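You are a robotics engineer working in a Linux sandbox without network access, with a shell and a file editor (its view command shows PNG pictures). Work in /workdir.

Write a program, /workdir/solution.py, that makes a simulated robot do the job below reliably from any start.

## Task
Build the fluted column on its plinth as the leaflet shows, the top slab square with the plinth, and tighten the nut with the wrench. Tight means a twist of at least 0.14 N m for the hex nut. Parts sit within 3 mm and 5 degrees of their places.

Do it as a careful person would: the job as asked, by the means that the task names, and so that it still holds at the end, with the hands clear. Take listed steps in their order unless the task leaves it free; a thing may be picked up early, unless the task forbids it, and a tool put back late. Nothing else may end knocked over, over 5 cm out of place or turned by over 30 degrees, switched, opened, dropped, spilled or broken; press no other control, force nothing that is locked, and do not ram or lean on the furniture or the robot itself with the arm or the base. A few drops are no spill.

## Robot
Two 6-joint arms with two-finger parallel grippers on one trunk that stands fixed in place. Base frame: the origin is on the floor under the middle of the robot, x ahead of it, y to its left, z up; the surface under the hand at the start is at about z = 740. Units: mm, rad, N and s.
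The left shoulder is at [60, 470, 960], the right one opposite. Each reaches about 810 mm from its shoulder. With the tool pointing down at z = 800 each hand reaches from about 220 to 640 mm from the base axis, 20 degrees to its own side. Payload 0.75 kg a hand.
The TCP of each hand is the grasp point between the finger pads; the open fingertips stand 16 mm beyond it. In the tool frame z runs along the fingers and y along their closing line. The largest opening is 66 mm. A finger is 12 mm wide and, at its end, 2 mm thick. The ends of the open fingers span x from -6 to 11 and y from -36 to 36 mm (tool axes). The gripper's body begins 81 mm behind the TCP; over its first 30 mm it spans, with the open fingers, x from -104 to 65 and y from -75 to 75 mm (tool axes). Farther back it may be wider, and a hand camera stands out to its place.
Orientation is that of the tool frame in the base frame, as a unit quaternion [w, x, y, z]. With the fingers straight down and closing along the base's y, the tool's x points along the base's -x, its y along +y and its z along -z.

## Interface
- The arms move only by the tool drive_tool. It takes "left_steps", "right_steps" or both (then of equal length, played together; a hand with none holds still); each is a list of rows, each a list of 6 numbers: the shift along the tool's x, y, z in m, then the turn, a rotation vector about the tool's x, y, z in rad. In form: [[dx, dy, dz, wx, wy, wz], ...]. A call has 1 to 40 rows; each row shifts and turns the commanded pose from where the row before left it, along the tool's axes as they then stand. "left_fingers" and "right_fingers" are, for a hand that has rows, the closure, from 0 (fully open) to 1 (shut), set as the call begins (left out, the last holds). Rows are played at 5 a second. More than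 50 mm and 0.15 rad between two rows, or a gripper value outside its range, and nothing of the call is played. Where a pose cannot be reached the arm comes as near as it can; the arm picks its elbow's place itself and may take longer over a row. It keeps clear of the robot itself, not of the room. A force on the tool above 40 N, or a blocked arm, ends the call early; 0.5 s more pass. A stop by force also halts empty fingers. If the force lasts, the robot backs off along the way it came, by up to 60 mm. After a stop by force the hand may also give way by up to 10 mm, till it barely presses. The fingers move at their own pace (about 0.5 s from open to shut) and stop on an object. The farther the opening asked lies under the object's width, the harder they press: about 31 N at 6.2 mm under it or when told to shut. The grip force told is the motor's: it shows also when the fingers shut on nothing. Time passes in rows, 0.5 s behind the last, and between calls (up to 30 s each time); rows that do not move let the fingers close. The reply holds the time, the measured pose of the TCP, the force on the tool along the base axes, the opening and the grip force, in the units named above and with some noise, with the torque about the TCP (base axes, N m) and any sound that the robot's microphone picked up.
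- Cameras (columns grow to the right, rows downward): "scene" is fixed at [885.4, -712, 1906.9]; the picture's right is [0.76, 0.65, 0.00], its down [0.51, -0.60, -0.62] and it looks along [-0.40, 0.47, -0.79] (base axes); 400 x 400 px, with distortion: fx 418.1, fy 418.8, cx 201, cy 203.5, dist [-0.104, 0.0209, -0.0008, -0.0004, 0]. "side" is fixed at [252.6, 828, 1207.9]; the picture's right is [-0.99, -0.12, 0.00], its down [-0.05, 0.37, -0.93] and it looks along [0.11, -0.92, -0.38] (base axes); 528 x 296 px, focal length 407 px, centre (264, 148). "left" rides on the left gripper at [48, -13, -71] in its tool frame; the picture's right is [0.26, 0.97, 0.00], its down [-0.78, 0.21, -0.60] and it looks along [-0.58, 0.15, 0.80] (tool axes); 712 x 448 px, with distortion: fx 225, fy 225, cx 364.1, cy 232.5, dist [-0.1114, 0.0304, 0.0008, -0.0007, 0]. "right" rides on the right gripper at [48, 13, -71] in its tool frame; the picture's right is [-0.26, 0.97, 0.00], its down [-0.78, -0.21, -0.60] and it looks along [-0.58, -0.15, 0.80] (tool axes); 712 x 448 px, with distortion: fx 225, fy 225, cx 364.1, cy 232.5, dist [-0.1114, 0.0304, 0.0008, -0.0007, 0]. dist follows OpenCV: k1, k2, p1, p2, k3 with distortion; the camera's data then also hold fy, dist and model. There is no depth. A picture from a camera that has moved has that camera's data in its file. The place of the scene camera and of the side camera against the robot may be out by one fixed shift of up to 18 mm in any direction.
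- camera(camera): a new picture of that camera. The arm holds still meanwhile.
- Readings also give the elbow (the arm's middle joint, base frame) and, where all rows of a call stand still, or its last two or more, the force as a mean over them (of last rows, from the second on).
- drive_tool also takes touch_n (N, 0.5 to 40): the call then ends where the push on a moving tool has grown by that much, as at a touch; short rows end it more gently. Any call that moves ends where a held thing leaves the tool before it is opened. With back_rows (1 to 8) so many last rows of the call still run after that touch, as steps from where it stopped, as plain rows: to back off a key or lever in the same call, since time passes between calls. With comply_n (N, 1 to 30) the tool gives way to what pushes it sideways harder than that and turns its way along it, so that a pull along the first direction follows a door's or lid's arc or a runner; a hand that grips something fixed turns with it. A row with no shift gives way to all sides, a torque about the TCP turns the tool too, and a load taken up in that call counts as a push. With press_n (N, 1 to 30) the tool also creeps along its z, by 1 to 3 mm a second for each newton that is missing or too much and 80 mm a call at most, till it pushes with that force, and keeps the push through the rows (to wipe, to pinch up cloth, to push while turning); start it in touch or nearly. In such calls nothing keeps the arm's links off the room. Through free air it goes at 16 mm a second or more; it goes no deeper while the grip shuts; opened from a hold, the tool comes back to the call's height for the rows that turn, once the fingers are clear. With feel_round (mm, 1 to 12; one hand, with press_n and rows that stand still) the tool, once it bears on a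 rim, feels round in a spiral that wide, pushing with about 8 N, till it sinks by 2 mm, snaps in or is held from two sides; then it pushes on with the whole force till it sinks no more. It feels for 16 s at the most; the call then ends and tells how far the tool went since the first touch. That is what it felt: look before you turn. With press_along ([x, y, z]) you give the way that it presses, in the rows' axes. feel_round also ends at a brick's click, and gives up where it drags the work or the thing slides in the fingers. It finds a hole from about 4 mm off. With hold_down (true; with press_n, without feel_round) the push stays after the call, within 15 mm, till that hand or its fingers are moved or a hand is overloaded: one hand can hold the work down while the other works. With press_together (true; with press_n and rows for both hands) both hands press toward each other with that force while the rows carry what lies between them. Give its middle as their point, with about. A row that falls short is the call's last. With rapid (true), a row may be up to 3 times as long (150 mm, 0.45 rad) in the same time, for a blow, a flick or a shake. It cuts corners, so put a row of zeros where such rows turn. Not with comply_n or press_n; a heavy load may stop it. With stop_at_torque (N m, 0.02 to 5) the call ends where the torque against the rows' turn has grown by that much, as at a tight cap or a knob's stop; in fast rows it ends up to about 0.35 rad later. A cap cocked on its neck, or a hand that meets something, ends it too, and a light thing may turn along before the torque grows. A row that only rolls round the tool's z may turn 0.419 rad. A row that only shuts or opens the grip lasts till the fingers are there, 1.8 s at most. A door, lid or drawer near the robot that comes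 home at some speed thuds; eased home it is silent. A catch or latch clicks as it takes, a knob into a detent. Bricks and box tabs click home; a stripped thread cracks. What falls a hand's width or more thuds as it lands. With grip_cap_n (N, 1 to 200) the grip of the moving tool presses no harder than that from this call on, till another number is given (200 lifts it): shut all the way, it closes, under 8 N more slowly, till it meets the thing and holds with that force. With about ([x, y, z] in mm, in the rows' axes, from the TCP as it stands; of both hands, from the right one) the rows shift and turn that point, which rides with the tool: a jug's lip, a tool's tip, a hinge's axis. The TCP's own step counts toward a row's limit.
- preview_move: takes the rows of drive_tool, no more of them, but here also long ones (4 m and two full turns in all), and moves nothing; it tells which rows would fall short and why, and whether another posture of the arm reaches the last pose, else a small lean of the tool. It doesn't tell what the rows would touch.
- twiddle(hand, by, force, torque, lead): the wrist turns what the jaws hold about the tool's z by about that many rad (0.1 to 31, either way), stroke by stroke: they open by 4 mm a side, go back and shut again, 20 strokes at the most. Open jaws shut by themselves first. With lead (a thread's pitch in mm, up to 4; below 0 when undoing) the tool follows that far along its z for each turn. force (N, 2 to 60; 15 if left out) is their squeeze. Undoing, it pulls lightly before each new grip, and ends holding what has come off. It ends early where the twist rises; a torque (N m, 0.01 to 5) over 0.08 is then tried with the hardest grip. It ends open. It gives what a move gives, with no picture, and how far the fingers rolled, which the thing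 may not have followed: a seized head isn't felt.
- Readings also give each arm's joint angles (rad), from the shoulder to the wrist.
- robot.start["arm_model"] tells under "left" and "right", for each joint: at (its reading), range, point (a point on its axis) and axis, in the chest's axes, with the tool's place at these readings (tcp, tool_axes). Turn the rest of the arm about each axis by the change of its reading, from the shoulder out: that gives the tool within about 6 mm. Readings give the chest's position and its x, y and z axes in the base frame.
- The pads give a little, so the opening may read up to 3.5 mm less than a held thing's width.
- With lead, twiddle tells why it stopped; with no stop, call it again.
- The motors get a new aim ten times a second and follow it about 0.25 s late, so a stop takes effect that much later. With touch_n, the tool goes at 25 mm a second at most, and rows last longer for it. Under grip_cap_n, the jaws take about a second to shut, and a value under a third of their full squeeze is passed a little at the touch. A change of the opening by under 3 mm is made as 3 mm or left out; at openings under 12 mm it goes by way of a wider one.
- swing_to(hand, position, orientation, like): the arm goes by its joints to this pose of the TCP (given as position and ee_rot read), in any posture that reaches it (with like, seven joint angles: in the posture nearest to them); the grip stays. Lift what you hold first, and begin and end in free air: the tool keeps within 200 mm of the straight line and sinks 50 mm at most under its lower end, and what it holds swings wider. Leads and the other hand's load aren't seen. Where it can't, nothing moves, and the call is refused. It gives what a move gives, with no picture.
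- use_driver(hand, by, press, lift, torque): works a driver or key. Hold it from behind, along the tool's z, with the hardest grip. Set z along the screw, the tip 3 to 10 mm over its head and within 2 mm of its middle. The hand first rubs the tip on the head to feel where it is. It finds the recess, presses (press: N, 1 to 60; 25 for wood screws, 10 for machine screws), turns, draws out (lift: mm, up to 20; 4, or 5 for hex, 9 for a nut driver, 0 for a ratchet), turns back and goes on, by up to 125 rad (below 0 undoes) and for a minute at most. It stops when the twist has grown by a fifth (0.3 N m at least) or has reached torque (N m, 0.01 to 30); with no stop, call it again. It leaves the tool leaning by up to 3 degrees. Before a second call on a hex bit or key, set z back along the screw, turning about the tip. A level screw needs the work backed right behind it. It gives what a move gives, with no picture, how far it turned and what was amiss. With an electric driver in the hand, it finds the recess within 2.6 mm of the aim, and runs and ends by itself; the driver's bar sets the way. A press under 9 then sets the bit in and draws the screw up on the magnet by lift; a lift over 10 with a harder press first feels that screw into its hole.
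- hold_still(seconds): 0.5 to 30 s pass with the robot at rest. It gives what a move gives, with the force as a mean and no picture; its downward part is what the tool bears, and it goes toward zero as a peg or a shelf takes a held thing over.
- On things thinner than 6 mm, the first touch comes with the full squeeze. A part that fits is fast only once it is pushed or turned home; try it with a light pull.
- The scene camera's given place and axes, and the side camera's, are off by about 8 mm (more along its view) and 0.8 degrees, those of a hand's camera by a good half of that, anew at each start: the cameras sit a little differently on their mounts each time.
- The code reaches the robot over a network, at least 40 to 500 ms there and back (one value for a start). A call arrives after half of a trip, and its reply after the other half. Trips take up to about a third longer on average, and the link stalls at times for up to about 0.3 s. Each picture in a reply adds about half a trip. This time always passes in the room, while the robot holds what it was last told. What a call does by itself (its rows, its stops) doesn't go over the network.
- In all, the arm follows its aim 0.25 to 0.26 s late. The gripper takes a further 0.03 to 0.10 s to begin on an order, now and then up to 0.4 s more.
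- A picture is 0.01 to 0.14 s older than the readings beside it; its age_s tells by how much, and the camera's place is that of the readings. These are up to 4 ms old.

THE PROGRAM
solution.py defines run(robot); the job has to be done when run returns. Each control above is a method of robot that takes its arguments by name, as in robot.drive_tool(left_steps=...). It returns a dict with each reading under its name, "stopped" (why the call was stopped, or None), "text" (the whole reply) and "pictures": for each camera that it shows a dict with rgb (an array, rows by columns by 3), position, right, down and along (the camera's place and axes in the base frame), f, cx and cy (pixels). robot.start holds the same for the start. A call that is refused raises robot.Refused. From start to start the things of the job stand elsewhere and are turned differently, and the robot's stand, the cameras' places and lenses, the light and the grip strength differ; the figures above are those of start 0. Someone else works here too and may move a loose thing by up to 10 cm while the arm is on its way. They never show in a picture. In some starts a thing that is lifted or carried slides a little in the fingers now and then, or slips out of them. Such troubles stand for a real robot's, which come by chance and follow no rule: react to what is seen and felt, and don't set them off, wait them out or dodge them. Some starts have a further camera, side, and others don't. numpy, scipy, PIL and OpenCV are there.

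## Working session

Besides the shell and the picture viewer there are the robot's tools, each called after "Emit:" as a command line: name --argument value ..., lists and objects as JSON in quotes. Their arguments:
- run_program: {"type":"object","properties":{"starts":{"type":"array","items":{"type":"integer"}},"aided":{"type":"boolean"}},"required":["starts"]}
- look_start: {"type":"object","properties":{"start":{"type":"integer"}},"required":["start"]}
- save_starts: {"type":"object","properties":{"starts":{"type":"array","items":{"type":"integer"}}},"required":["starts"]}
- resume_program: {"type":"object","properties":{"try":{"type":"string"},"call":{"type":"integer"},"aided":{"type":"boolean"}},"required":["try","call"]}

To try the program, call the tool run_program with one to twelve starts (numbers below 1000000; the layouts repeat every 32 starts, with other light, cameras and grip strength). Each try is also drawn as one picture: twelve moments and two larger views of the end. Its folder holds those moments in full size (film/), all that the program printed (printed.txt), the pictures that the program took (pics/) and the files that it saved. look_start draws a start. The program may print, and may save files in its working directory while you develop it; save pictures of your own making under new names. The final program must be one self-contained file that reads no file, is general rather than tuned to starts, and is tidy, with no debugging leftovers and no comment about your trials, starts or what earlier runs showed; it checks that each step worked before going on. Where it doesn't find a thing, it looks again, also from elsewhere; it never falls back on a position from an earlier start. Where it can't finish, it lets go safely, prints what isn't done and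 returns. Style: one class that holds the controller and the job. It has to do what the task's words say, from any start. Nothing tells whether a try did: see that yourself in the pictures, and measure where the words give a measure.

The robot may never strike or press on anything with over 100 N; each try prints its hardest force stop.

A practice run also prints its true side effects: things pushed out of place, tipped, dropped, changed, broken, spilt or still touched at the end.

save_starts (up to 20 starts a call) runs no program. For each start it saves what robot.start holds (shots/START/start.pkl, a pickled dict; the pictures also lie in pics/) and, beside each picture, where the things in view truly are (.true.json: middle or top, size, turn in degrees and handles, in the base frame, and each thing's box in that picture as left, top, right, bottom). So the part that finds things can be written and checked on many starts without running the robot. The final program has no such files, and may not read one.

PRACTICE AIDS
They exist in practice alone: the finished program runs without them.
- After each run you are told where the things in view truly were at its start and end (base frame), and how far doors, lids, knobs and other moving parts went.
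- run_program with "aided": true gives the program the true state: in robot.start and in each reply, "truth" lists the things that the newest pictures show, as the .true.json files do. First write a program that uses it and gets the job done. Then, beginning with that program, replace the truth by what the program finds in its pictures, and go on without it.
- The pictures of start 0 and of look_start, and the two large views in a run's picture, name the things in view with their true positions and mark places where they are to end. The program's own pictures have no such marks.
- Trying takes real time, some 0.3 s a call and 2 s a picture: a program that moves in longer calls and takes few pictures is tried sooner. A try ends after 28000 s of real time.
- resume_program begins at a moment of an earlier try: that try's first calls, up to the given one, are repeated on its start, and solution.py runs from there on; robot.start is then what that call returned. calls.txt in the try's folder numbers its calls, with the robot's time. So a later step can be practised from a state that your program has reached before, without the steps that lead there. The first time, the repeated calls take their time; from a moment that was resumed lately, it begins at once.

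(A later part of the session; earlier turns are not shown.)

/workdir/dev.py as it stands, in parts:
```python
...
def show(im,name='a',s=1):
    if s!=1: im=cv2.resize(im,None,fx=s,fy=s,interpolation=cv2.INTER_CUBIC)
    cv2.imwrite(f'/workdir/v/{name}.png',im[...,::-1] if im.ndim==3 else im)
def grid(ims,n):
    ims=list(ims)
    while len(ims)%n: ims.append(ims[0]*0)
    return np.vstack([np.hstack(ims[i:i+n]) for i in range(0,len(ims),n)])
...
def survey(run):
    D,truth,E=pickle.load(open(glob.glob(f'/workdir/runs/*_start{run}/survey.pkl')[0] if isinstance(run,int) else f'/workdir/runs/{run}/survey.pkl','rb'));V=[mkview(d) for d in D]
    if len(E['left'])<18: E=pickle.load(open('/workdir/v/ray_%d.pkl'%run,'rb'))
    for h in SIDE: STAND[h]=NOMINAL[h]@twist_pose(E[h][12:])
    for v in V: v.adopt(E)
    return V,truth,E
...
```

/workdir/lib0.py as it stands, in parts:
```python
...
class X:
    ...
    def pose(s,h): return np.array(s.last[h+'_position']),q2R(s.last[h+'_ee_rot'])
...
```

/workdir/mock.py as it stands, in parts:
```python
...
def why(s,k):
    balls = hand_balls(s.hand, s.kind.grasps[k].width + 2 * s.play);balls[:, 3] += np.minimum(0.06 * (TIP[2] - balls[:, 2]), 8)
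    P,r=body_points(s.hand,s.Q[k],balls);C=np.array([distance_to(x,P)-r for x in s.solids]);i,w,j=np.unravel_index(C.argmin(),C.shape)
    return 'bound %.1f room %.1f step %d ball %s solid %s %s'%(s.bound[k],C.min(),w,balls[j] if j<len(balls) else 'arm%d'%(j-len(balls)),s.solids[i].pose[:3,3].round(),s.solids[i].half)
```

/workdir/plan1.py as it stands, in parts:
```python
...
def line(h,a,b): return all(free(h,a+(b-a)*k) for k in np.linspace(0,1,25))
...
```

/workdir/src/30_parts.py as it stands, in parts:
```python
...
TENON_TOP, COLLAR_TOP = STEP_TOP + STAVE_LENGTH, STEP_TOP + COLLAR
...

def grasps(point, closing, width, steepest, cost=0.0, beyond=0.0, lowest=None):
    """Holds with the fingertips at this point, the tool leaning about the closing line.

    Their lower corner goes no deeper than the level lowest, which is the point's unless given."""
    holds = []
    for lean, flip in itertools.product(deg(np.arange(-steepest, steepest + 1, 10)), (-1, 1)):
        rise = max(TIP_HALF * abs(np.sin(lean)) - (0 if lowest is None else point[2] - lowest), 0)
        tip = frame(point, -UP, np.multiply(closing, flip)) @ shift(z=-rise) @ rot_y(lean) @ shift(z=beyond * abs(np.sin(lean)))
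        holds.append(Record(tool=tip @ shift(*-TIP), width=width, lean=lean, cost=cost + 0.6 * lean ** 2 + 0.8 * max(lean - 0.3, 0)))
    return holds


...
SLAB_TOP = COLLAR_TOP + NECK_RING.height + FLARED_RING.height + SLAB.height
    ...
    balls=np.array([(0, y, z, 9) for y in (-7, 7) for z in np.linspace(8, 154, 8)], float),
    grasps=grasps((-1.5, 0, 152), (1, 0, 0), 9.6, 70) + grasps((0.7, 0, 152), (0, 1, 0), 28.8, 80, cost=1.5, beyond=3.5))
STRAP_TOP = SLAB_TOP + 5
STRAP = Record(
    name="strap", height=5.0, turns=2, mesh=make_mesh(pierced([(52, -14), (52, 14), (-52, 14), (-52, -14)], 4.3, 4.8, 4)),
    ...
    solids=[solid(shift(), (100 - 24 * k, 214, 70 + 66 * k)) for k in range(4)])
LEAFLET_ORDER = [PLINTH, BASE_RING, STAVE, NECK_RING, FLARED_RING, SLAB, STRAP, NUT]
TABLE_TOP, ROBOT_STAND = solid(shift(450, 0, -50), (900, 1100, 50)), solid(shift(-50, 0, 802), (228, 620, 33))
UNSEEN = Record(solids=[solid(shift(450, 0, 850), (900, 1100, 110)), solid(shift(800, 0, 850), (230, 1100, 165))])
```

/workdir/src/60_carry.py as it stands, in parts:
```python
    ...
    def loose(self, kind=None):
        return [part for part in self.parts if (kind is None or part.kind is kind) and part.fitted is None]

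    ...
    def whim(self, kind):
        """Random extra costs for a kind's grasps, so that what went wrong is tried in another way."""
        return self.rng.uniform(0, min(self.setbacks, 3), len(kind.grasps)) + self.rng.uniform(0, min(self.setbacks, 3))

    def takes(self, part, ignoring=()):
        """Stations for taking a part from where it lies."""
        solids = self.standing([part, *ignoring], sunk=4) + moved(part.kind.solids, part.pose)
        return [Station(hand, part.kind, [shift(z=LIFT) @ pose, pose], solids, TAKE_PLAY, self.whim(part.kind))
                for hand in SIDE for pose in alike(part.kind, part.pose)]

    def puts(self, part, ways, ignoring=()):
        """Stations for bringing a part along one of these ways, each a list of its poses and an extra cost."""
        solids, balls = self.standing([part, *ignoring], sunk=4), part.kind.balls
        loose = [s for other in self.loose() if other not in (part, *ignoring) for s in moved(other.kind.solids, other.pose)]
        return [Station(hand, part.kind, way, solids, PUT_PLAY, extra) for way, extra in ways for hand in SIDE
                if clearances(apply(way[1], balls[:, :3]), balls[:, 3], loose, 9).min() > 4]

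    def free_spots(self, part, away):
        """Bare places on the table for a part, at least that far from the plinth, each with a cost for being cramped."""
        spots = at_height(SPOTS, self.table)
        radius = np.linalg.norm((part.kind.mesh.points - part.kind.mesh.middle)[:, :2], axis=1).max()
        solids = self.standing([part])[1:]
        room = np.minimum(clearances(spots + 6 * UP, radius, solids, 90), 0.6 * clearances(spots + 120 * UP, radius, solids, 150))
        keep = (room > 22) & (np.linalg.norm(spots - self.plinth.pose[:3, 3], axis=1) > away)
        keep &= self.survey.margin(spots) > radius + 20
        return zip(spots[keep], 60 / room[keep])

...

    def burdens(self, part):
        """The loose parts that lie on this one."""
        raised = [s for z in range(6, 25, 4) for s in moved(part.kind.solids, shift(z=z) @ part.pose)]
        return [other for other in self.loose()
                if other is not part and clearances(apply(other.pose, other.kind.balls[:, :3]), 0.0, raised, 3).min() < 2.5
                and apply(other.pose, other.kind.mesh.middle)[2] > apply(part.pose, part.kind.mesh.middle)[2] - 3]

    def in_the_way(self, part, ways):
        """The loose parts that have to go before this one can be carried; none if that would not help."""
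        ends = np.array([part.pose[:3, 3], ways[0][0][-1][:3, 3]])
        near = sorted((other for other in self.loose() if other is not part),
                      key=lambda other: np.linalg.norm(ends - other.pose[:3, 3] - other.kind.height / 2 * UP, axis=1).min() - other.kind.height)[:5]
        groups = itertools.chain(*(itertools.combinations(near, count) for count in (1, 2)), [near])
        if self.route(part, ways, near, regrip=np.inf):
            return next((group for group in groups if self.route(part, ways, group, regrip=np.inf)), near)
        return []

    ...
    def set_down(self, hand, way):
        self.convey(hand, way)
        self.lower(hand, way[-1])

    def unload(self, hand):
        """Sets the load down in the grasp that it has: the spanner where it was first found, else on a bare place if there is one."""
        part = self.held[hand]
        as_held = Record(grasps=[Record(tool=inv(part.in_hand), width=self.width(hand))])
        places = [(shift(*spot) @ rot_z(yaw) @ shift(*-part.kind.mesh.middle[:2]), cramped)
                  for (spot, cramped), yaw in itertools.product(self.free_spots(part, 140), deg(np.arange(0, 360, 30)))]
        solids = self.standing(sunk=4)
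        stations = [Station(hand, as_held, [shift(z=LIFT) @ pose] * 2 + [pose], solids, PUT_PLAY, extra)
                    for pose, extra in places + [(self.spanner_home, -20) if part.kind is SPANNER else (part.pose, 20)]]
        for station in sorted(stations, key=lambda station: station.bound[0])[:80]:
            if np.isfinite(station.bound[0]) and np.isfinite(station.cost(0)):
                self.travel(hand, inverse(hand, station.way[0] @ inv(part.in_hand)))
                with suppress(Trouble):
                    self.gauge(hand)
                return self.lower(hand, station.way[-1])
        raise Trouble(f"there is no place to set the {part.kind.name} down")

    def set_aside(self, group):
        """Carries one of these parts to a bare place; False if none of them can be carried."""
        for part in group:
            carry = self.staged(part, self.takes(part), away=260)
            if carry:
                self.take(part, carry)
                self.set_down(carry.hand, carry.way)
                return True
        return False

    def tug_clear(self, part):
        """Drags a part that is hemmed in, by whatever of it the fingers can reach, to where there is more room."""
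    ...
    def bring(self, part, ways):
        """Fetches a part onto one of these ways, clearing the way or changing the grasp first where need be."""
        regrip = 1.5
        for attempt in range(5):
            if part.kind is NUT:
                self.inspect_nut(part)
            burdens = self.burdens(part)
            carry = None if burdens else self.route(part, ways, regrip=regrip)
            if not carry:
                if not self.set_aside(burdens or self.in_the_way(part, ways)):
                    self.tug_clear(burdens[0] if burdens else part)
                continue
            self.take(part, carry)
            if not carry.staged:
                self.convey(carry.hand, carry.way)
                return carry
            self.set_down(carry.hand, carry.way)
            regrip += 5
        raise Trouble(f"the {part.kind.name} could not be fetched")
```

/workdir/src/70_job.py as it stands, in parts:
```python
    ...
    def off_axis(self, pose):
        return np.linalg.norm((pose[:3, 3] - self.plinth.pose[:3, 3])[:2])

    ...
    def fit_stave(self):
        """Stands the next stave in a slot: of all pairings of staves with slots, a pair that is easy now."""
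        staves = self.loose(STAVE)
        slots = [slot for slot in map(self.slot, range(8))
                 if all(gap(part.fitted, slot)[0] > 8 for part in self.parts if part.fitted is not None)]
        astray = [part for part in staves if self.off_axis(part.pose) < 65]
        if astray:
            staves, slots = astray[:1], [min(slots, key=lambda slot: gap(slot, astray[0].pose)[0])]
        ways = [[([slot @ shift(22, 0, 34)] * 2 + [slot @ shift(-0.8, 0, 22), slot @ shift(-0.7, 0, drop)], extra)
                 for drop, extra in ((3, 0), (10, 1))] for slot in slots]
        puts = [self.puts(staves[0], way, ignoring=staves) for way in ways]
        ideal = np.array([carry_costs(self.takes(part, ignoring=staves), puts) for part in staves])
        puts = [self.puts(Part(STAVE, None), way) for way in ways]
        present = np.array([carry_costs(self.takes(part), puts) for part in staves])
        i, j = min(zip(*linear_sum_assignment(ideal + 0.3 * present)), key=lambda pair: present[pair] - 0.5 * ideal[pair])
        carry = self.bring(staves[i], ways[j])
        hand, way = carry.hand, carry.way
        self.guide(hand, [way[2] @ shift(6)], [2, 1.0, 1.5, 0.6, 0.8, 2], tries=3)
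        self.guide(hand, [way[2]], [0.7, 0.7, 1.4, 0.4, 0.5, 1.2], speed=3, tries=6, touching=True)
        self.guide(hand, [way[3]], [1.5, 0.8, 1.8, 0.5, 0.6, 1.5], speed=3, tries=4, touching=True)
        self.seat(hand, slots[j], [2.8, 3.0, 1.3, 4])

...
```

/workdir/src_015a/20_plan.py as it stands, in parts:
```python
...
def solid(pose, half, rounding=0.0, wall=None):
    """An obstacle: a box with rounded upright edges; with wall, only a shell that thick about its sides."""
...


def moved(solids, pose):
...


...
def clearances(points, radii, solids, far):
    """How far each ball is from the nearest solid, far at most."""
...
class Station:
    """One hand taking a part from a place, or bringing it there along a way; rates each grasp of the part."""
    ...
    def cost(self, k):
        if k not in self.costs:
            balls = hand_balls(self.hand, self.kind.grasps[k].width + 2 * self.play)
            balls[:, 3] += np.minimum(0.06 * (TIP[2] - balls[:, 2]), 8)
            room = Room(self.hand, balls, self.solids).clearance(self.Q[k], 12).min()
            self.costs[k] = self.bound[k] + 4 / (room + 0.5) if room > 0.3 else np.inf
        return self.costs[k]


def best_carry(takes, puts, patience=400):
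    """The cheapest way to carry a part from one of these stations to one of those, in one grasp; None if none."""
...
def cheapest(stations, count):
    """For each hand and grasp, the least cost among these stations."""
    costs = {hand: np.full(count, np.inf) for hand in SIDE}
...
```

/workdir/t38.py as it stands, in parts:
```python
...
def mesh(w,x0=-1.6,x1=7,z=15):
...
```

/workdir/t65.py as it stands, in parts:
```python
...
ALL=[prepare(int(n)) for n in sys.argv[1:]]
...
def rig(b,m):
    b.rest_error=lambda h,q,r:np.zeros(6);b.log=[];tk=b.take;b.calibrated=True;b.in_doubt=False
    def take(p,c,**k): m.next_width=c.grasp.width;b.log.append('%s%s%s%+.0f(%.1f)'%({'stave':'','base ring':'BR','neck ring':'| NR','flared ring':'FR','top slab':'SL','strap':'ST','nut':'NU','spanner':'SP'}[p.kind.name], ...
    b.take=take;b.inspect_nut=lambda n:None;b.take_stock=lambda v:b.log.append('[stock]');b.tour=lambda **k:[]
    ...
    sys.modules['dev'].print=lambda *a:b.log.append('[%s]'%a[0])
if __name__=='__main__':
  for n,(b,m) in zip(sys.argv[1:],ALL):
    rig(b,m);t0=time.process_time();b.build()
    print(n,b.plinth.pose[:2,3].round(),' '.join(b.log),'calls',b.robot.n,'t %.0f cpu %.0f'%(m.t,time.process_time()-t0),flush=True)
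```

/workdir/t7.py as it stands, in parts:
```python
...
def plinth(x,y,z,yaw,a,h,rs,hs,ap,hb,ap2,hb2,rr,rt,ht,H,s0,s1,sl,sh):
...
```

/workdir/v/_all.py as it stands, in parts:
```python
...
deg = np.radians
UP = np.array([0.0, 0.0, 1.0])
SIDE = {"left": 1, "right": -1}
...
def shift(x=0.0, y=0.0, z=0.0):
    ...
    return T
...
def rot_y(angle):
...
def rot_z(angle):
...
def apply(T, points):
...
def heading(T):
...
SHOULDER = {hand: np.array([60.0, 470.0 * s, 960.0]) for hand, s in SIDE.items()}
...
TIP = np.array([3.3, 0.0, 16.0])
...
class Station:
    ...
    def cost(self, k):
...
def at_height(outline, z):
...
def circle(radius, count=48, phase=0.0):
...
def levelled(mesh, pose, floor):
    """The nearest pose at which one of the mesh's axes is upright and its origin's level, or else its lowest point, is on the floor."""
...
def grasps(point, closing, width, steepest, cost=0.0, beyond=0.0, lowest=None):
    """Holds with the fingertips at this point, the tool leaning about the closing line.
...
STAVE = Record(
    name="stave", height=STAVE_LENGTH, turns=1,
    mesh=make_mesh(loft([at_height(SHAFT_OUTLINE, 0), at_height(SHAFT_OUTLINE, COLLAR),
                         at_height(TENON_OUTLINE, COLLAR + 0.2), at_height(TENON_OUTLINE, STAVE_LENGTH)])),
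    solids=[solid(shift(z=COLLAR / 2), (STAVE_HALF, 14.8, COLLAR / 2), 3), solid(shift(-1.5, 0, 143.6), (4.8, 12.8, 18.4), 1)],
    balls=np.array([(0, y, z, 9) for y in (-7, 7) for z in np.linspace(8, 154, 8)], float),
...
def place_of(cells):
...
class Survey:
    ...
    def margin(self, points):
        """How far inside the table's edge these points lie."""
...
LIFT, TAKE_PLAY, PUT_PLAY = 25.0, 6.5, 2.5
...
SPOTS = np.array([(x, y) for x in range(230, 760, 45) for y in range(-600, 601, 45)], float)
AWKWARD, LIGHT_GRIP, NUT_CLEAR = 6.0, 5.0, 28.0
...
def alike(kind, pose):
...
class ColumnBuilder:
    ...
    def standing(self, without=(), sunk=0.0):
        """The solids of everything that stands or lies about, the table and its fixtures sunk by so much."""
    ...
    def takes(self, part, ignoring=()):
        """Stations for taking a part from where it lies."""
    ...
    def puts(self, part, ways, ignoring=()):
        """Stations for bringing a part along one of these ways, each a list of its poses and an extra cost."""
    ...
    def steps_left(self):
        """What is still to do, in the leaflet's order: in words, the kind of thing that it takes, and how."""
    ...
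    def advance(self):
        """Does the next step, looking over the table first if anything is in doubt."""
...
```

```bash
cd /workdir && cat > t66.py <<'EOF'
exec(open('t65.py').read().split("if __name__=='__main__':\n  for n,(b,m)")[0])
import builtins
def plan_view(b,part,s=0.62):
    im=np.full((int(1300*s),int(750*s),3),255,np.uint8);px=lambda p:np.round(np.c_[(p[:,0]-50),(650-p[:,1])]*s).astype(np.int32)
    cv2.fillConvexPoly(im,cv2.convexHull(px(at_height(place_of(np.argwhere(b.survey.inland>0)),0))),(225,240,235))
    for h in SIDE:
        for r in (600,700,750,800): cv2.circle(im,tuple(map(int,px(SHOULDER[h][None])[0])),int(r*s),(200,200,255) if h=='left' else (255,200,200),1)
    for p in b.fixtures+b.parts:
        cv2.polylines(im,[cv2.convexHull(px(apply(p.pose,p.kind.mesh.points)))],True,(255,0,0) if p is part else (0,0,0),1)
        if p.kind is STAVE: a=px(apply(p.pose,[[0,0,0],[20,0,0]] if p.pose[2,2]>.7 else [[0,0,162],[0,0,182]]));cv2.line(im,tuple(map(int,a[0])),tuple(map(int,a[1])),(0,150,0),1)
    return im
def stuck(b,m):
    rig(b,m);br=b.bring;last={}
    def bring(p,w): last['p'],last['w']=p,w;return br(p,w)
    b.bring=bring
    try:
        for k in range(25):
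            if b.steps_left(): b.advance()
    except Trouble as e: return last['p'],last['w']
    return None,None
if __name__=='__main__':
  ims=[]
  for n,(b,m) in zip(sys.argv[1:],ALL):
    p,w=stuck(b,m);im=plan_view(b,p);cv2.putText(im,n,(5,20),0,.7,(0,0,0),2);ims.append(im)
    if p is None: continue
    print(n,p.kind.name,'at',p.pose[:3,3].round(),'x',p.pose[:3,0],'z',p.pose[:3,2],'dist',[int(np.linalg.norm((p.pose[:3,3]-SHOULDER[h])[:2])) for h in SIDE])
    for nm,S in (('take',b.takes(p)),('put',b.puts(p,w))):
        for h in SIDE:
            L=[(s.bound[k],s,k) for s in S if s.hand==h for k in np.nonzero(np.isfinite(s.bound))[0]];ok=[x for x in L if np.isfinite(x[1].cost(x[2]))]
            print('   ',nm,h,'reach',len(L),'free',len(ok),sorted({(p.kind.grasps[k].width,round(np.degrees(p.kind.grasps[k].lean))) for _,s,k in ok})[:12],why(*min(L,key=lambda x:x[0])[1:]) if L and not ok else '')
  show(grid(ims,4))
EOF
python3 t66.py 51 63 75 38 93 4 39 86
```

```text
51 stave at [ 302. -106.  748.] x [-0. -0.  1.] z [-0.28 -0.96 -0.  ] dist [624, 437]
    take left reach 0 free 0 [] 
    take right reach 27 free 0 [] bound 1.1 room -30.4 step 2 ball [-11.   -60.   -93.    28.54] solid [-50.   0. 802.] [228. 620.  33.]
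    put left reach 2 free 0 [] bound 1.3 room -6.6 step 3 ball [  9.02 -19.34  10.     2.28] solid [514. -47. 913.] [ 4.8 12.8 18.4]
    put right reach 12 free 6 [(9.6, -50), (9.6, -40), (9.6, -30), (9.6, 50)] 
63 stave at [388. 138. 749.] x [-0.  0.  1.] z [1.   0.09 0.  ] dist [466, 690]
    take left reach 0 free 0 [] 
    take right reach 0 free 0 [] 
    put left reach 6 free 0 [] bound 1.0 room -6.4 step 3 ball [  9.02 -19.34  10.     2.28] solid [471.   8. 913.] [ 4.8 12.8 18.4]
    put right reach 6 free 5 [(9.6, -50), (9.6, -40), (9.6, -30)] 
75 stave at [354. 141. 747.] x [-0.  0.  1.] z [ 1.   -0.05  0.  ] dist [441, 677]
    take left reach 0 free 0 [] 
    take right reach 0 free 0 [] 
    put left reach 6 free 0 [] bound 1.0 room -5.6 step 3 ball [  9.02 -19.34  10.     2.28] solid [461.   6. 912.] [ 4.8 12.8 18.4]
    put right reach 10 free 5 [(9.6, -50), (9.6, -40), (9.6, -30)] 
38 stave at [667.  -7. 740.] x [-0.41 -0.91 -0.  ] z [-0.  0.  1.] dist [772, 764]
    take left reach 4 free 0 [] bound 2.3 room -30.9 step 1 ball [   0.   20. -128.   46.] solid [541.  15. 911.] [ 4.8 12.8 18.4]
    take right reach 0 free 0 [] 
    put left reach 20 free 2 [(9.6, -60), (9.6, 60)] 
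    put right reach 24 free 8 [(9.6, -70), (9.6, -60), (9.6, 60), (9.6, 70)] 
93 stave at [641.  33. 743.] x [-0.83  0.56 -0.  ] z [-0.  0.  1.] dist [726, 769]
    take left reach 1 free 0 [] bound 1.4 room -9.9 step 1 ball [ 11.   -60.   -93.    28.54] solid [516.  37. 847.] [  4.   4. 105.]
    take right reach 4 free 0 [] bound 2.2 room -7.2 step 1 ball [ 11.   -60.   -93.    28.54] solid [516.   4. 913.] [ 4.8 12.8 18.4]
    put left reach 4 free 0 [] bound 1.0 room -6.4 step 3 ball [ 9.02 19.34 10.    2.28] solid [550.  37. 913.] [ 4.8 12.8 18.4]
    put right reach 4 free 3 [(9.6, -50), (9.6, -40)] 
39 spanner at [235. -37. 754.] x [ 0.22 -0.98 -0.  ] z [ 0. -0.  1.] dist [536, 467]
    take left reach 36 free 0 [] bound 0.7 room 0.2 step 1 ball [-11.   -60.   -93.    28.54] solid [-50.   0. 802.] [228. 620.  33.]
    take right reach 27 free 0 [] bound 0.9 room -7.0 step 1 ball [ 11.    60.   -93.    28.54] solid [-50.   0. 802.] [228. 620.  33.]
    put left reach 40 free 35 [(12.5, -40), (12.5, -30), (12.5, -20), (12.5, -10), (12.5, 0), (12.5, 10)] 
    put right reach 88 free 84 [(12.5, -50), (12.5, -40), (12.5, -30), (12.5, -20), (12.5, -10), (12.5, 0), (12.5, 10), (12.5, 30), (12.5, 40)] 
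86 strap at [615. 147. 735.] x [ 0.96  0.28 -0.  ] z [ 0. -0.  1.] dist [642, 829]
    take left reach 36 free 0 [] bound 2.1 room -39.0 step 4 ball [   0.    0. -165.   48.] solid [513.  41. 922.] [57.2 57.2  7. ]
    take right reach 0 free 0 [] 
    put left reach 38 free 38 [(28.0, -50), (28.0, -40), (28.0, -30), (28.0, 20), (28.0, 30), (28.0, 40), (28.0, 50)] 
    put right reach 12 free 12 [(28.0, -50), (28.0, 50)] 
```

View /workdir/v/a.png

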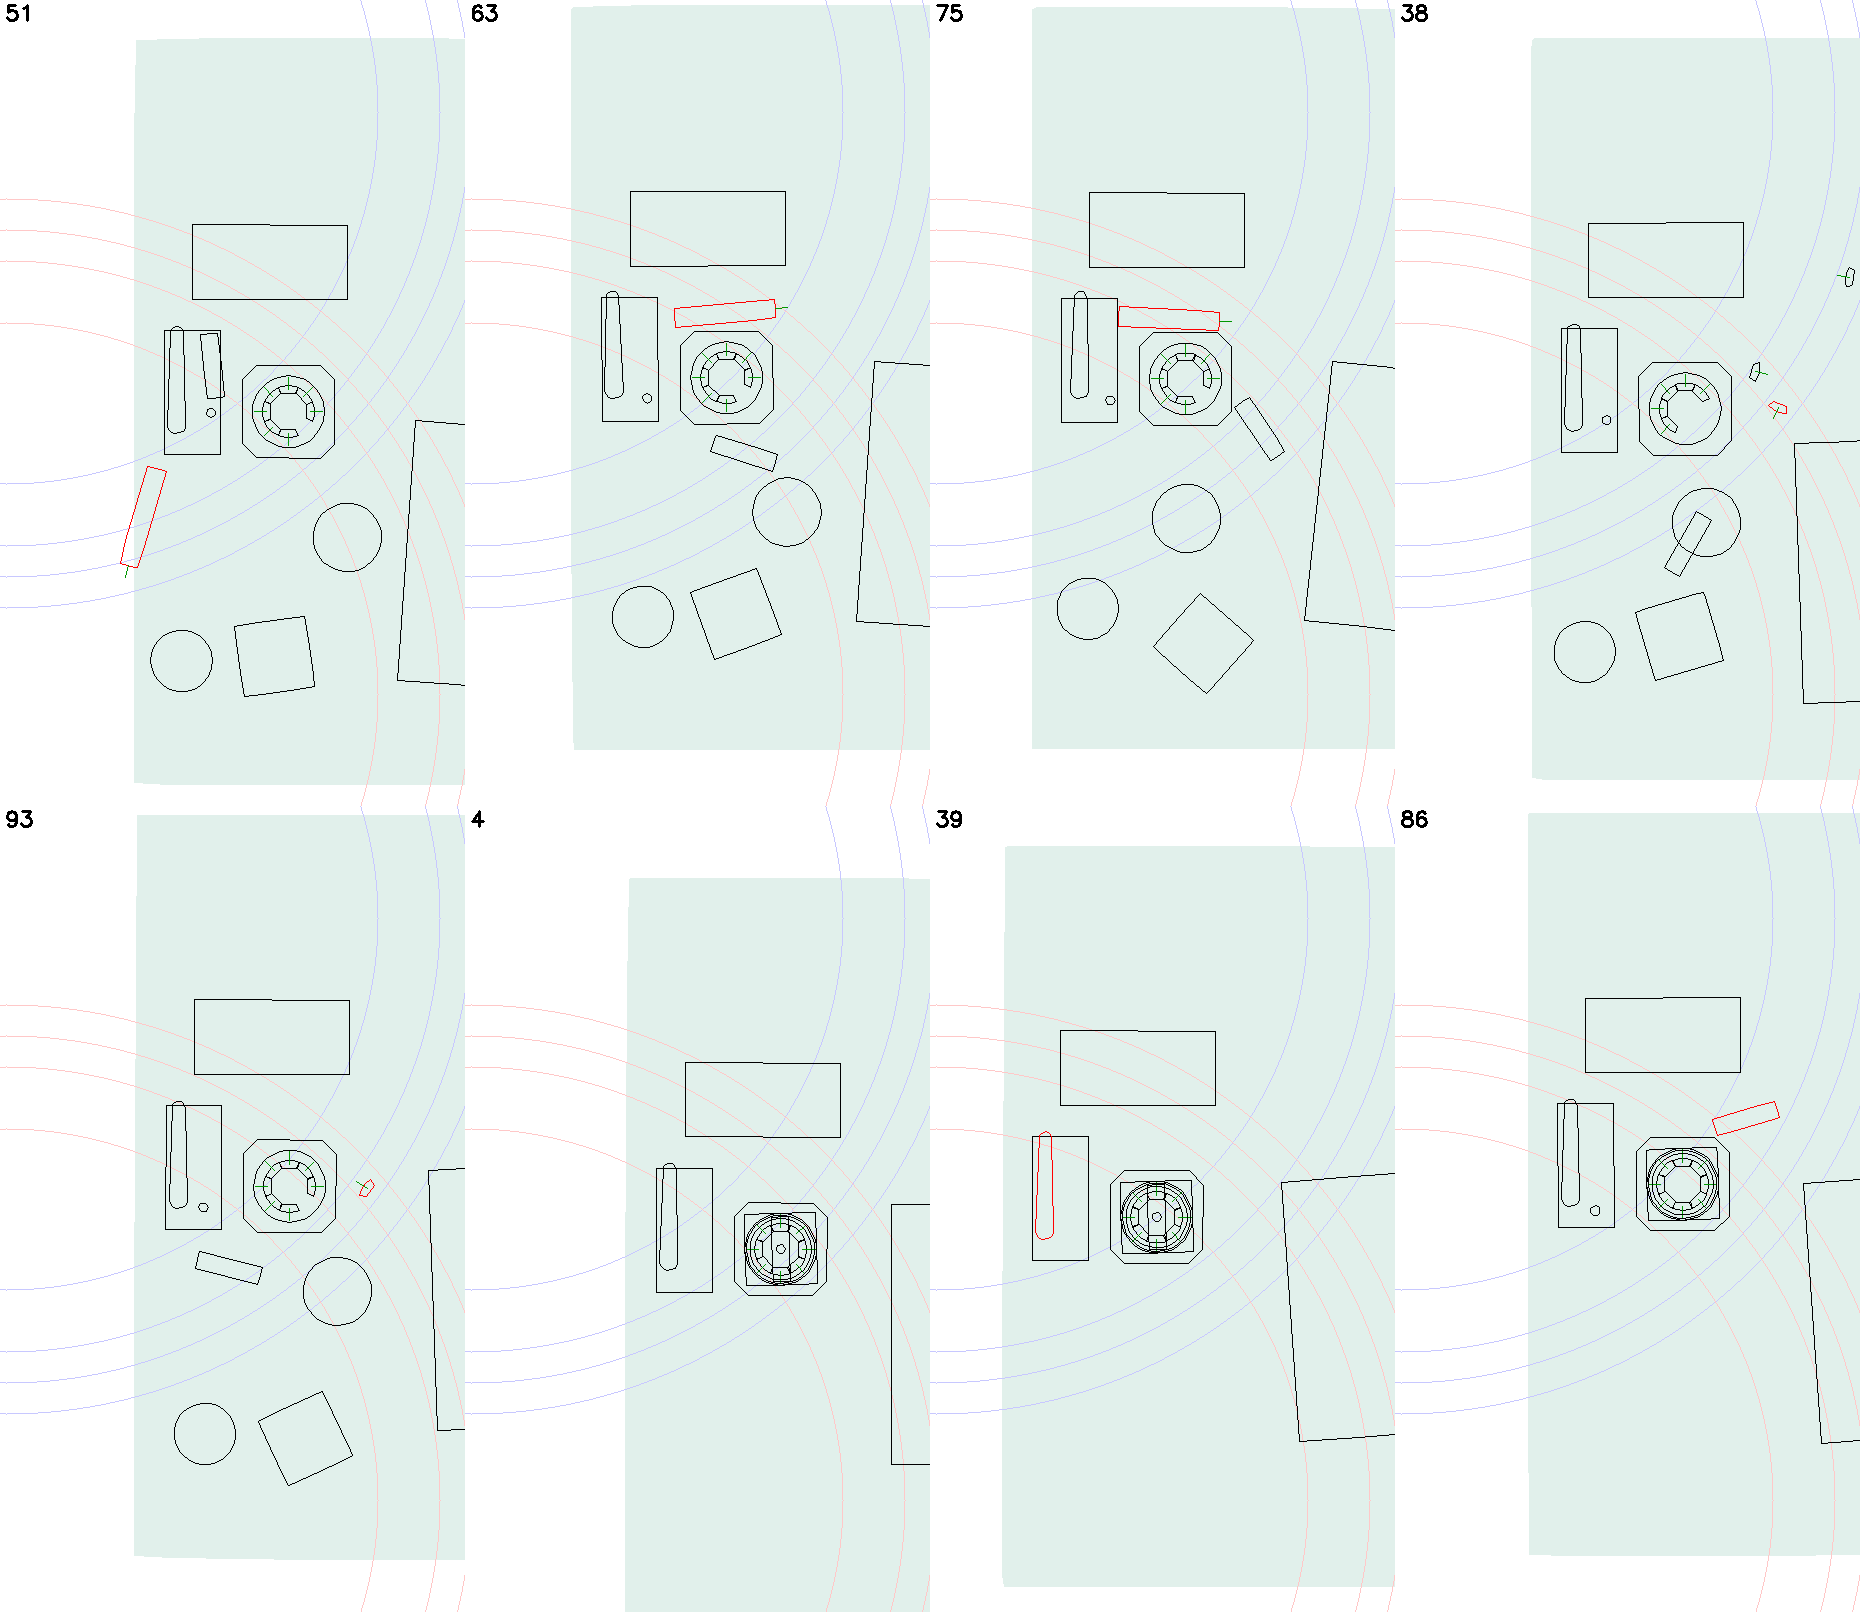

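```bash
cd /workdir && cat > rep.py <<'EOF'
def rep(p,*pairs):
    s=open(p).read()
    for a,b in zip(pairs[::2],pairs[1::2]):
        assert s.count(a)==1,(p,a,s.count(a));s=s.replace(a,b)
    open(p,'w').write(s)
def cut(p,a,b,new):
    s=open(p).read();assert s.count(a)==1,(p,a,s.count(a));i=s.index(a);j=s.index(b,i) if b else len(s);open(p,'w').write(s[:i]+new+s[j:])
EOF
python3 - <<'EOF'
from rep import *
rep('src/20_plan.py',"np.minimum(0.06 * (TIP[2] - balls[:, 2]), 8)","np.minimum(0.04 * (TIP[2] - balls[:, 2]), 6)")
rep('mock.py',"np.minimum(0.06 * (TIP[2] - balls[:, 2]), 8)","np.minimum(0.04 * (TIP[2] - balls[:, 2]), 6)")
rep('src/30_parts.py',"solid(shift(-50, 0, 802), (228, 620, 33))","solid(shift(-50, 0, 801), (228, 620, 31))",
'''cost=1.5, beyond=3.5))
''','''cost=1.5, beyond=3.5)
    + [hold for face, depth in ((-1, 4.0), (1, 5.4)) for hold in grasps((0, 0, -depth), (0, 1, 0), 31.2, 40, cost=1.5, on=shift(z=81) @ rot_y(-face * np.pi / 2))])
''',
'''def grasps(point, closing, width, steepest, cost=0.0, beyond=0.0, lowest=None):''','''def grasps(point, closing, width, steepest, cost=0.0, beyond=0.0, lowest=None, on=shift()):''',
'''    Their lower corner goes no deeper than the level lowest, which is the point's unless given."""''',
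'''    Their lower corner goes no deeper than the level lowest, which is the point's unless given.  All is in the axes of on."""''',
'''Record(tool=tip @ shift(*-TIP)''','''Record(tool=on @ tip @ shift(*-TIP)''',
'''LEAFLET_ORDER =''','''SHAFT, CAPITAL = solid(shift(z=TENON_TOP / 2), (43, 43, TENON_TOP / 2), 43), solid(shift(z=SLAB_TOP - 12), (58, 58, 18))
LEAFLET_ORDER =''')
cut('src/60_carry.py','    def takes(self','    def puts(self','''    def takes(self, part, ignoring=(), besides=()):
        """Stations for taking a part from where it lies."""
        solids = self.standing([part, *ignoring], sunk=4) + moved(part.kind.solids, part.pose) + list(besides)
        return [Station(hand, part.kind, [shift(z=LIFT) @ pose, pose], solids, TAKE_PLAY, self.whim(part.kind))
                for hand in SIDE for pose in alike(part.kind, part.pose)]

    def column_to_come(self, kind):
        """The solids of the column as it may stand by the time that a part of this kind is due."""
        return moved([SHAFT] + [CAPITAL] * (kind is not STAVE), self.plinth.pose)

    def hemmed_in_later(self, part):
        """Whether a part will be much harder to reach once the column stands."""
        own = np.array([hold.cost for hold in part.kind.grasps])
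        now, later = (min(*[(costs + own).min() for costs in cheapest(self.takes(part, self.loose(), besides), len(own)).values()], 20)
                      for besides in ([], self.column_to_come(part.kind)))
        return later > now + 3.5 and self.off_axis(part.pose) > 65

''')
cut('src/60_carry.py','    def free_spots(self','    def burdens(self','''    def free_spots(self, part, stance, away):
        """Poses of a part in this stance on bare places, at least that far from the plinth, each with a cost for being cramped."""
        mesh, spots, solids = part.kind.mesh, at_height(SPOTS, self.table), self.standing([part])[1:]
        stance = shift(*-apply(stance, mesh.middle)[:2]) @ stance
        radius = np.linalg.norm(apply(stance, mesh.points)[:, :2], axis=1).max()
        room = np.minimum(clearances(spots + 6 * UP, radius, solids, 90), 0.6 * clearances(spots + 120 * UP, radius, solids, 150))
        keep = (room > 22) & (np.linalg.norm(spots - self.plinth.pose[:3, 3], axis=1) > away) & (self.survey.margin(spots) > radius + 20)
        return [(shift(*spot) @ rot_z(yaw) @ stance, 60 / spare) for spot, spare in zip(spots[keep], room[keep])
                for yaw in deg(np.arange(0, 360 / part.kind.turns, 30))]

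    def stops(self, part, stance, away, ignoring):
        """For each free spot its cost, and the stations for setting a part down there and for taking it up again."""
        kind = part.kind
        solids = self.standing([part, *ignoring], sunk=4) + self.column_to_come(kind)
        return [(cramped, [Station(hand, kind, [shift(z=LIFT) @ pose] * 2 + [pose], solids + moved(kind.solids, rest), TAKE_PLAY)
                           for hand in SIDE for pose in alike(kind, rest)])
                for rest, cramped in self.free_spots(part, stance, away)]

    def staged(self, part, takes, puts=None, away=140, ignoring=(), stance=np.eye(4)):
        """The cheapest carry to a bare place, from which another grasp leads on to one of the puts."""
        own = np.array([hold.cost for hold in part.kind.grasps])
        ends = [cheapest(stations, len(own)) for stations in (takes, puts) if stations is not None]
        if not all(np.isfinite(list(end.values())).any() for end in ends):
            return None
        options = [(sum(min((stop.bound + end[stop.hand] + own).min() for stop in stops) for end in ends) + cramped, cramped, stops)
                   for cramped, stops in self.stops(part, stance, away, ignoring)]
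        best = None
        for bound, cramped, stops in sorted(options, key=lambda option: option[0])[:60]:
            if bound + 0.7 >= (best.cost if best else np.inf):
                break
            legs = [best_carry(takes, stops, 60)] + ([best_carry(stops, puts, 60)] if puts else [])
            if all(legs) and sum(leg.cost for leg in legs) + cramped < (best.cost if best else np.inf):
                best = legs[0]
                best.cost, best.staged = sum(leg.cost for leg in legs) + cramped, True
        return best

    def relaid(self, part, takes, ignoring):
        """The carry that lays a lying stave down again in such a way that it can be stood up from there."""
        upright = [stop for cramped, stops in self.stops(part, np.eye(4), 140, ignoring)[::7] for stop in stops]
        return self.staged(part, takes, upright, 140, ignoring, levelled(STAVE.mesh, part.pose, 0) @ shift())

    def route(self, part, ways, ignoring=(), regrip=1.5):
        """The next carry that gets a part onto one of these ways, or nearer to that; None if there is none.

        Without ways, the part is to go to a bare place."""
        takes = self.takes(part, ignoring)
        puts = self.puts(part, ways, ignoring) if ways else None
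        direct = best_carry(takes, puts or [])
        if puts == [] or (direct and direct.cost < AWKWARD + regrip):
            return direct
        staged = self.staged(part, takes, puts, 140 if ways else 240, ignoring)
        if not direct and part.kind is STAVE and part.pose[2, 2] < 0.7 and (not staged or staged.cost > 3 * AWKWARD + regrip):
            return self.relaid(part, takes, ignoring) or staged
        return staged if staged and (not direct or staged.cost + regrip < direct.cost) else direct

''')
rep('src/60_carry.py',
'''        ends = np.array([part.pose[:3, 3], ways[0][0][-1][:3, 3]])
''','''        ends = np.array([part.pose[:3, 3]] + [way[-1][:3, 3] for way, _ in ways[:1]])
''',
'''        places = [(shift(*spot) @ rot_z(yaw) @ shift(*-part.kind.mesh.middle[:2]), cramped)
                  for (spot, cramped), yaw in itertools.product(self.free_spots(part, 140), deg(np.arange(0, 360, 30)))]
        solids = self.standing(sunk=4)
''','''        places = self.free_spots(part, np.eye(4), 140) + self.free_spots(part, levelled(part.kind.mesh, part.pose, 0), 140)
        solids = self.standing(sunk=4)
''',
'''            carry = self.staged(part, self.takes(part), away=260)
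''','''            carry = None if self.burdens(part) else self.route(part, [])
''',
'''            self.set_down(carry.hand, carry.way)
            regrip += 5
''','''            self.set_down(carry.hand, carry.way)
            if not ways:
                return carry
            regrip += 5
''',
'''        """Fetches a part onto one of these ways, clearing the way or changing the grasp first where need be."""
        regrip = 1.5
        for attempt in range(5):
''','''        """Fetches a part onto one of these ways, or else to a bare place; clears the way or changes the grasp where need be."""
        regrip = 1.5
        for attempt in range(7):
''',
" levelled(STAVE.mesh, part.pose, 0) @ shift())"," levelled(STAVE.mesh, part.pose, 0))")
rep('src/70_job.py',
'''        staves = self.loose(STAVE)
''','''        for part in self.loose():
            if part.kind is not STAVE and self.setbacks < 2 and self.hemmed_in_later(part):
                self.bring(part, [])
        staves = self.loose(STAVE)
''',
'''        i, j = min(zip(*linear_sum_assignment(ideal + 0.3 * present)), key=lambda pair: present[pair] - 0.5 * ideal[pair])
''','''        urgent = np.array([self.hemmed_in_later(part) for part in staves])[:, None]
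        i, j = min(zip(*linear_sum_assignment(ideal + 0.3 * present)), key=lambda pair: (present - 0.5 * ideal - 12 * urgent)[pair])
''')
EOF
sed -i "s/'B' if c.grasp.width>20 else 'A'/'M' if c.grasp.width>30 else 'B' if c.grasp.width>20 else 'A'/" t65.py
cat >> t65.py <<'EOF'
EOF
sed -i "s/    rig(b,m);t0=time.process_time();b.build()/    rig(b,m);t0=time.process_time();sys.modules['dev'].MOST_SETBACKS=1;b.build()/" t65.py
(timeout 560 python3 t65.py 0 51 63 38 39 45 65 > o1.txt 2>&1 & timeout 560 python3 t65.py 75 4 81 86 84 93 83 > o2.txt 2>&1; wait); cat o1.txt o2.txt
```

```text
0 [414.  -7.] BRr-30(4.8) lA-30(2.6) lA-30(2.6) lA-20(2.7) lA-20(2.7) rA-50(4.6) lA-40(5.3) lA-50(6.3) *lB-50(8.7) rA-20(2.8) | NRr-20(3.3) FRr-20(2.7) SLr+20(2.7) STl+20(3.0) NUl-30(6.3) sweep 120 lean -40 SPl-10(3.1) [The column is built and its nut is tight.] calls 331 t 579 cpu 16
51 [514. -13.] BRr-30(4.9) lA-40(2.8) lA-50(3.5) lA+30(3.8) lA-30(4.6) lB-50(6.5) lB-40(7.1) lA-60(7.7) *rM+10(9.3) rA-30(3.7) | NRr-30(3.7) FRr-30(3.4) SLr-40(3.1) STl-50(3.7) NUr-40(7.7) sweep 60 lean -40 SPl-30(4.9) [The column is built and its nut is tight.] calls 331 t 579 cpu 17
63 [471.  42.] BRr-30(5.1) ST*r-30(4.8) lA+20(2.6) lA-20(2.7) lA-20(3.0) lA-20(3.2) lA-40(4.6) lA-50(4.7) *lB-40(10.9) lA+10(6.0) [Looking again, because there is no way to carry the stave.] [stock] [Looking again, because there is no way to carry the stave.] [Not done: fit the stave, fit the neck ring, fit the flared ring, fit the top slab, fit the strap, fit the nut, run the nut down, tighten the nut.] calls 188 t 322 cpu 30
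38 [517.  -9.] BRr-30(5.0) lA-40(3.0) lA-40(3.0) lA-40(3.4) lA-30(4.0) lB-40(7.4) [Looking again, because there is no way to carry the stave.] [stock] [Looking again, because there is no way to carry the stave.] [Not done: fit the stave, fit the neck ring, fit the flared ring, fit the top slab, fit the strap, fit the nut, run the nut down, tighten the nut.] calls 118 t 196 cpu 8
39 [415. -12.] BRr-30(4.8) lA-30(2.6) lA-30(2.6) rA-20(2.7) lA-20(2.9) lA-20(3.3) rA-40(3.6) lA-30(4.0) lA-50(4.6) | NRr+20(3.3) ST*r-20(5.1) FRr-20(2.7) SLr-30(2.6) STr-30(2.7) NUr-30(3.6) sweep 120 lean -40 SPl-10(3.6) [The column is built and its nut is tight.] calls 335 t 588 cpu 14
45 [466.  42.] BRr-30(5.1) lA+20(2.6) lA-20(3.1) lA-20(3.1) lA-20(2.8) rA-60(4.3) lA-40(4.5) lB-30(7.3) *lB-40(9.1) rA-30(3.6) | NRr-30(3.8) FRr-40(3.3) SLr-40(3.2) STl-30(2.6) NUl-30(4.5) sweep 120 lean -30 SPl-10(3.3) [The column is built and its nut is tight.] calls 334 t 584 cpu 14
65 [465. 239.] BRl-30(4.7) lA+10(2.3) lA-20(2.2) lA-20(2.3) lA-10(2.4) lA-10(2.4) lA+10(2.5) lA+0(2.6) *lB-30(7.4) lA-10(2.6) | NRl-40(5.7) FRl-30(3.5) SL*r+10(6.5) SLl-20(2.7) STl-30(2.4) NU~l+60(10.3) NUl-10(2.7) sweep 180 lean 0 SPl+10(2.6) [The column is built and its nut is tight.] calls 357 t 633 cpu 19
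75 [461.  40.] *rB-30(4.4) BRr-30(5.0) lA-30(2.5) lA-30(2.5) lA+20(2.6) lA-30(2.7) lA-30(3.9) rA-30(4.4) *lB-40(9.1) lA-40(4.2) [Looking again, because there is no way to carry the stave.] [stock] [Looking again, because there is no way to carry the stave.] [Not done: fit the stave, fit the neck ring, fit the flared ring, fit the top slab, fit the strap, fit the nut, run the nut down, tighten the nut.] calls 192 t 340 cpu 31
4 [558. -64.] BRr-30(5.0) rA-40(3.0) rA-40(3.3) lA-50(3.3) rA-50(4.7) lA-50(5.4) lA-60(6.2) lB-40(7.2) *lB-50(18.8) rA-70(10.0) | NRr-30(3.7) FRr-30(3.4) SLr-40(3.7) STr-50(3.8) NUr-30(6.0) sweep 60 lean -40 SP*r-20(8.6) SPr-30(4.8) SPr-20(2.9) [The column is built and its nut is tight.] calls 370 t 652 cpu 14
81 [456.  96.] BRl-30(5.4) lA-30(2.4) lA+10(2.5) lA-30(2.6) lA-30(2.6) lA+10(2.6) lA-10(2.8) lA-10(3.1) *lB-40(9.9) rA-40(4.5) | NRr-40(4.1) FRr-40(3.8) SLr-50(3.7) STl+20(5.3) NUl-30(4.5) sweep 180 lean 0 SPl+0(2.8) [The column is built and its nut is tight.] calls 327 t 589 cpu 13
86 [513.  41.] BRr-30(6.2) *lA-20(3.1) ST*l-30(7.7) lA-30(2.6) lA-30(2.6) lA-30(3.0) lA-40(2.7) rA-40(3.4) lA-50(4.8) lA-60(6.5) *lB-50(10.8) rA-40(4.2) | NRr-40(4.0) FRr-40(3.7) SLr-50(4.2) STl-30(3.8) NUr-40(6.1) sweep 60 lean -50 SPl-20(4.6) [The column is built and its nut is tight.] calls 369 t 640 cpu 15
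84 [ 466. -107.] BRr-30(4.7) rA-30(2.8) rA+0(3.0) rA-40(3.1) lA-50(3.7) lA-50(4.3) rA-40(4.5) lA-50(4.8) lB-40(7.2) | NRr-20(3.1) FRr-20(2.5) SLr-10(2.6) ST~r-40(9.6) STr+10(2.8) NUr-20(3.0) sweep 180 lean 0 SPr+10(3.1) [The column is built and its nut is tight.] calls 327 t 590 cpu 14
93 [516.  37.] BRr-30(6.8) rA-70(4.9) lA-30(2.6) lA-40(3.0) lA-30(3.4) lB-40(5.1) lA-50(5.2) lA-50(5.4) rA-50(5.8) | NRr-40(4.0) FRr-40(3.9) SLr-50(3.9) STr-50(4.5) NUr-40(6.7) sweep 60 lean -50 SPl-20(4.6) [The column is built and its nut is tight.] calls 312 t 549 cpu 12
83 [514. -13.] BRr-30(4.9) NU*r-40(6.9) lA-40(2.8) lA-50(3.5) lA+30(3.8) lA-30(4.6) lB-50(6.6) lA-60(7.1) lB-40(7.1) *rM+10(9.4) rA-30(3.7) | NRr-30(3.8) FRr-30(3.5) SLr-40(3.1) STl-50(3.9) NUr-40(5.1) sweep 60 lean -40 SPl-30(4.9) [The column is built and its nut is tight.] calls 348 t 605 cpu 15
```

```bash
cd /workdir && sed -i 's/return later > now + 3.5 and/return later > max(now + 3.5, 8) and/' src/60_carry.py && python3 t66.py 63 75 38 && cat > t67.py <<'EOF'
exec(open('t66.py').read().split("if __name__=='__main__':\n  ims=[]")[0])
for n,(b,m) in zip(sys.argv[1:],ALL):
    for p in b.loose(STAVE):
        own=np.array([h.cost for h in STAVE.grasps]);r=[]
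        for bes in ([],b.column_to_come(STAVE)):
            C=cheapest(b.takes(p,b.loose(),bes),len(own));h=min(SIDE,key=lambda h:(C[h]+own).min());k=(C[h]+own).argmin();r.append('%s w%.0f %.0f: %.1f'%(h,STAVE.grasps[k].width,np.degrees(STAVE.grasps[k].lean),(C[h]+own)[k]))
        print(n,p.pose[:3,3].round(),'yaw %.0f'%np.degrees(heading(p.pose)),[int(np.linalg.norm((p.pose[:3,3]-SHOULDER[h])[:2])) for h in SIDE],r)
EOF
python3 t67.py 38 4 93
```

```text
63 stave at [388. 138. 749.] x [-0.  0.  1.] z [1.   0.09 0.  ] dist [466, 690]
    take left reach 14 free 0 [] bound 0.8 room -3.0 step 1 ball [-6.9  28.91 -7.    5.98] solid [471.  42. 749.] [52.  75.   7.5]
    take right reach 0 free 0 [] 
    put left reach 6 free 0 [] bound 1.0 room -6.2 step 3 ball [  9.02 -19.34  10.     2.16] solid [471.   8. 913.] [ 4.8 12.8 18.4]
    put right reach 6 free 5 [(9.6, -50), (9.6, -40), (9.6, -30)] 
75 stave at [354. 141. 747.] x [-0.  0.  1.] z [ 1.   -0.05  0.  ] dist [441, 677]
    take left reach 14 free 0 [] bound 0.8 room -12.5 step 1 ball [ 11.    60.   -93.    26.36] solid [436.  65. 831.] [ 6.3  14.8  62.65]
    take right reach 0 free 0 [] 
    put left reach 6 free 0 [] bound 1.0 room -5.4 step 3 ball [  9.02 -19.34  10.     2.16] solid [461.   6. 912.] [ 4.8 12.8 18.4]
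    put right reach 10 free 6 [(9.6, -70), (9.6, -50), (9.6, -40), (9.6, -30)] 
38 stave at [667.  -7. 740.] x [-0.41 -0.91 -0.  ] z [-0.  0.  1.] dist [772, 764]
    take left reach 4 free 0 [] bound 2.3 room -28.7 step 1 ball [   0.     20.   -128.     43.76] solid [541.  15. 911.] [ 4.8 12.8 18.4]
    take right reach 0 free 0 [] 
    put left reach 36 free 3 [(9.6, -70), (9.6, -60), (9.6, 60)] 
    put right reach 44 free 8 [(9.6, -70), (9.6, -60), (9.6, 60), (9.6, 70)] 
38 [667.  -7. 740.] yaw -114 [772, 764] ['left w10 -70: inf', 'left w10 -70: inf']
38 [654. 328. 739.] yaw 107 [610, 994] ['left w10 -30: 1.6', 'left w10 -30: 1.6']
38 [313. 253. 740.] yaw -135 [333, 765] ['left w10 0: 1.1', 'left w10 0: 1.1']
38 [783. 203. 739.] yaw 173 [770, 987] ['left w29 -70: 5.2', 'left w29 -70: 5.2']
38 [428. 346. 740.] yaw -17 [388, 895] ['left w10 0: 1.1', 'left w10 0: 1.1']
38 [502. 109. 740.] yaw -118 [570, 728] ['left w10 -20: 1.4', 'left w10 -20: 1.4']
38 [641. 106. 740.] yaw 132 [685, 817] ['left w31 20: 3.3', 'left w31 20: 3.3']
38 [630.  51. 740.] yaw -14 [707, 772] ['left w29 40: 4.8', 'left w29 -40: 5.1']
4 [413. 337. 737.] yaw -4 [377, 881] ['left w10 0: 1.1', 'left w10 0: 1.1']
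4 [543. 345. 737.] yaw 123 [498, 946] ['left w10 10: 1.3', 'left w10 10: 1.3']
4 [520.  81. 738.] yaw -8 [602, 717] ['left w10 -30: 1.9', 'left w10 -30: 1.9']
4 [631. 100. 737.] yaw -154 [680, 806] ['left w10 -50: 2.2', 'left w10 -50: 2.2']
4 [330.  12. 737.] yaw 94 [532, 552] ['left w10 -20: 1.4', 'left w10 -20: 1.4']
4 [361. 124. 738.] yaw 47 [457, 666] ['left w10 -10: 1.2', 'left w10 -10: 1.2']
4 [419.   2. 742.] yaw 28 [589, 593] ['left w10 -20: 1.5', 'left w10 -20: 1.5']
4 [629.  48. 737.] yaw 0 [708, 769] ['left w29 -60: 4.4', 'left w29 -50: 5.2']
93 [524. 460. 742.] yaw 172 [464, 1039] ['left w10 0: 1.2', 'left w10 0: 1.2']
93 [295. 213. 742.] yaw 137 [348, 721] ['left w10 0: 1.1', 'left w10 0: 1.1']
93 [641.  33. 743.] yaw 146 [726, 769] ['right w10 -70: 3.6', 'left w10 -70: inf']
93 [410. 355. 742.] yaw -147 [368, 896] ['left w10 0: 1.1', 'left w10 0: 1.1']
93 [589. 159. 743.] yaw 85 [613, 821] ['left w10 -30: 1.6', 'left w10 -30: 1.6']
93 [461. 178. 742.] yaw -175 [495, 761] ['left w10 10: 1.3', 'left w10 10: 1.3']
93 [656. 102. 743.] yaw -132 [700, 826] ['left w10 -40: 2.3', 'left w10 -40: 2.3']
93 [318. 299. 741.] yaw 153 [309, 811] ['left w10 0: 1.1', 'left w10 0: 1.1']
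```

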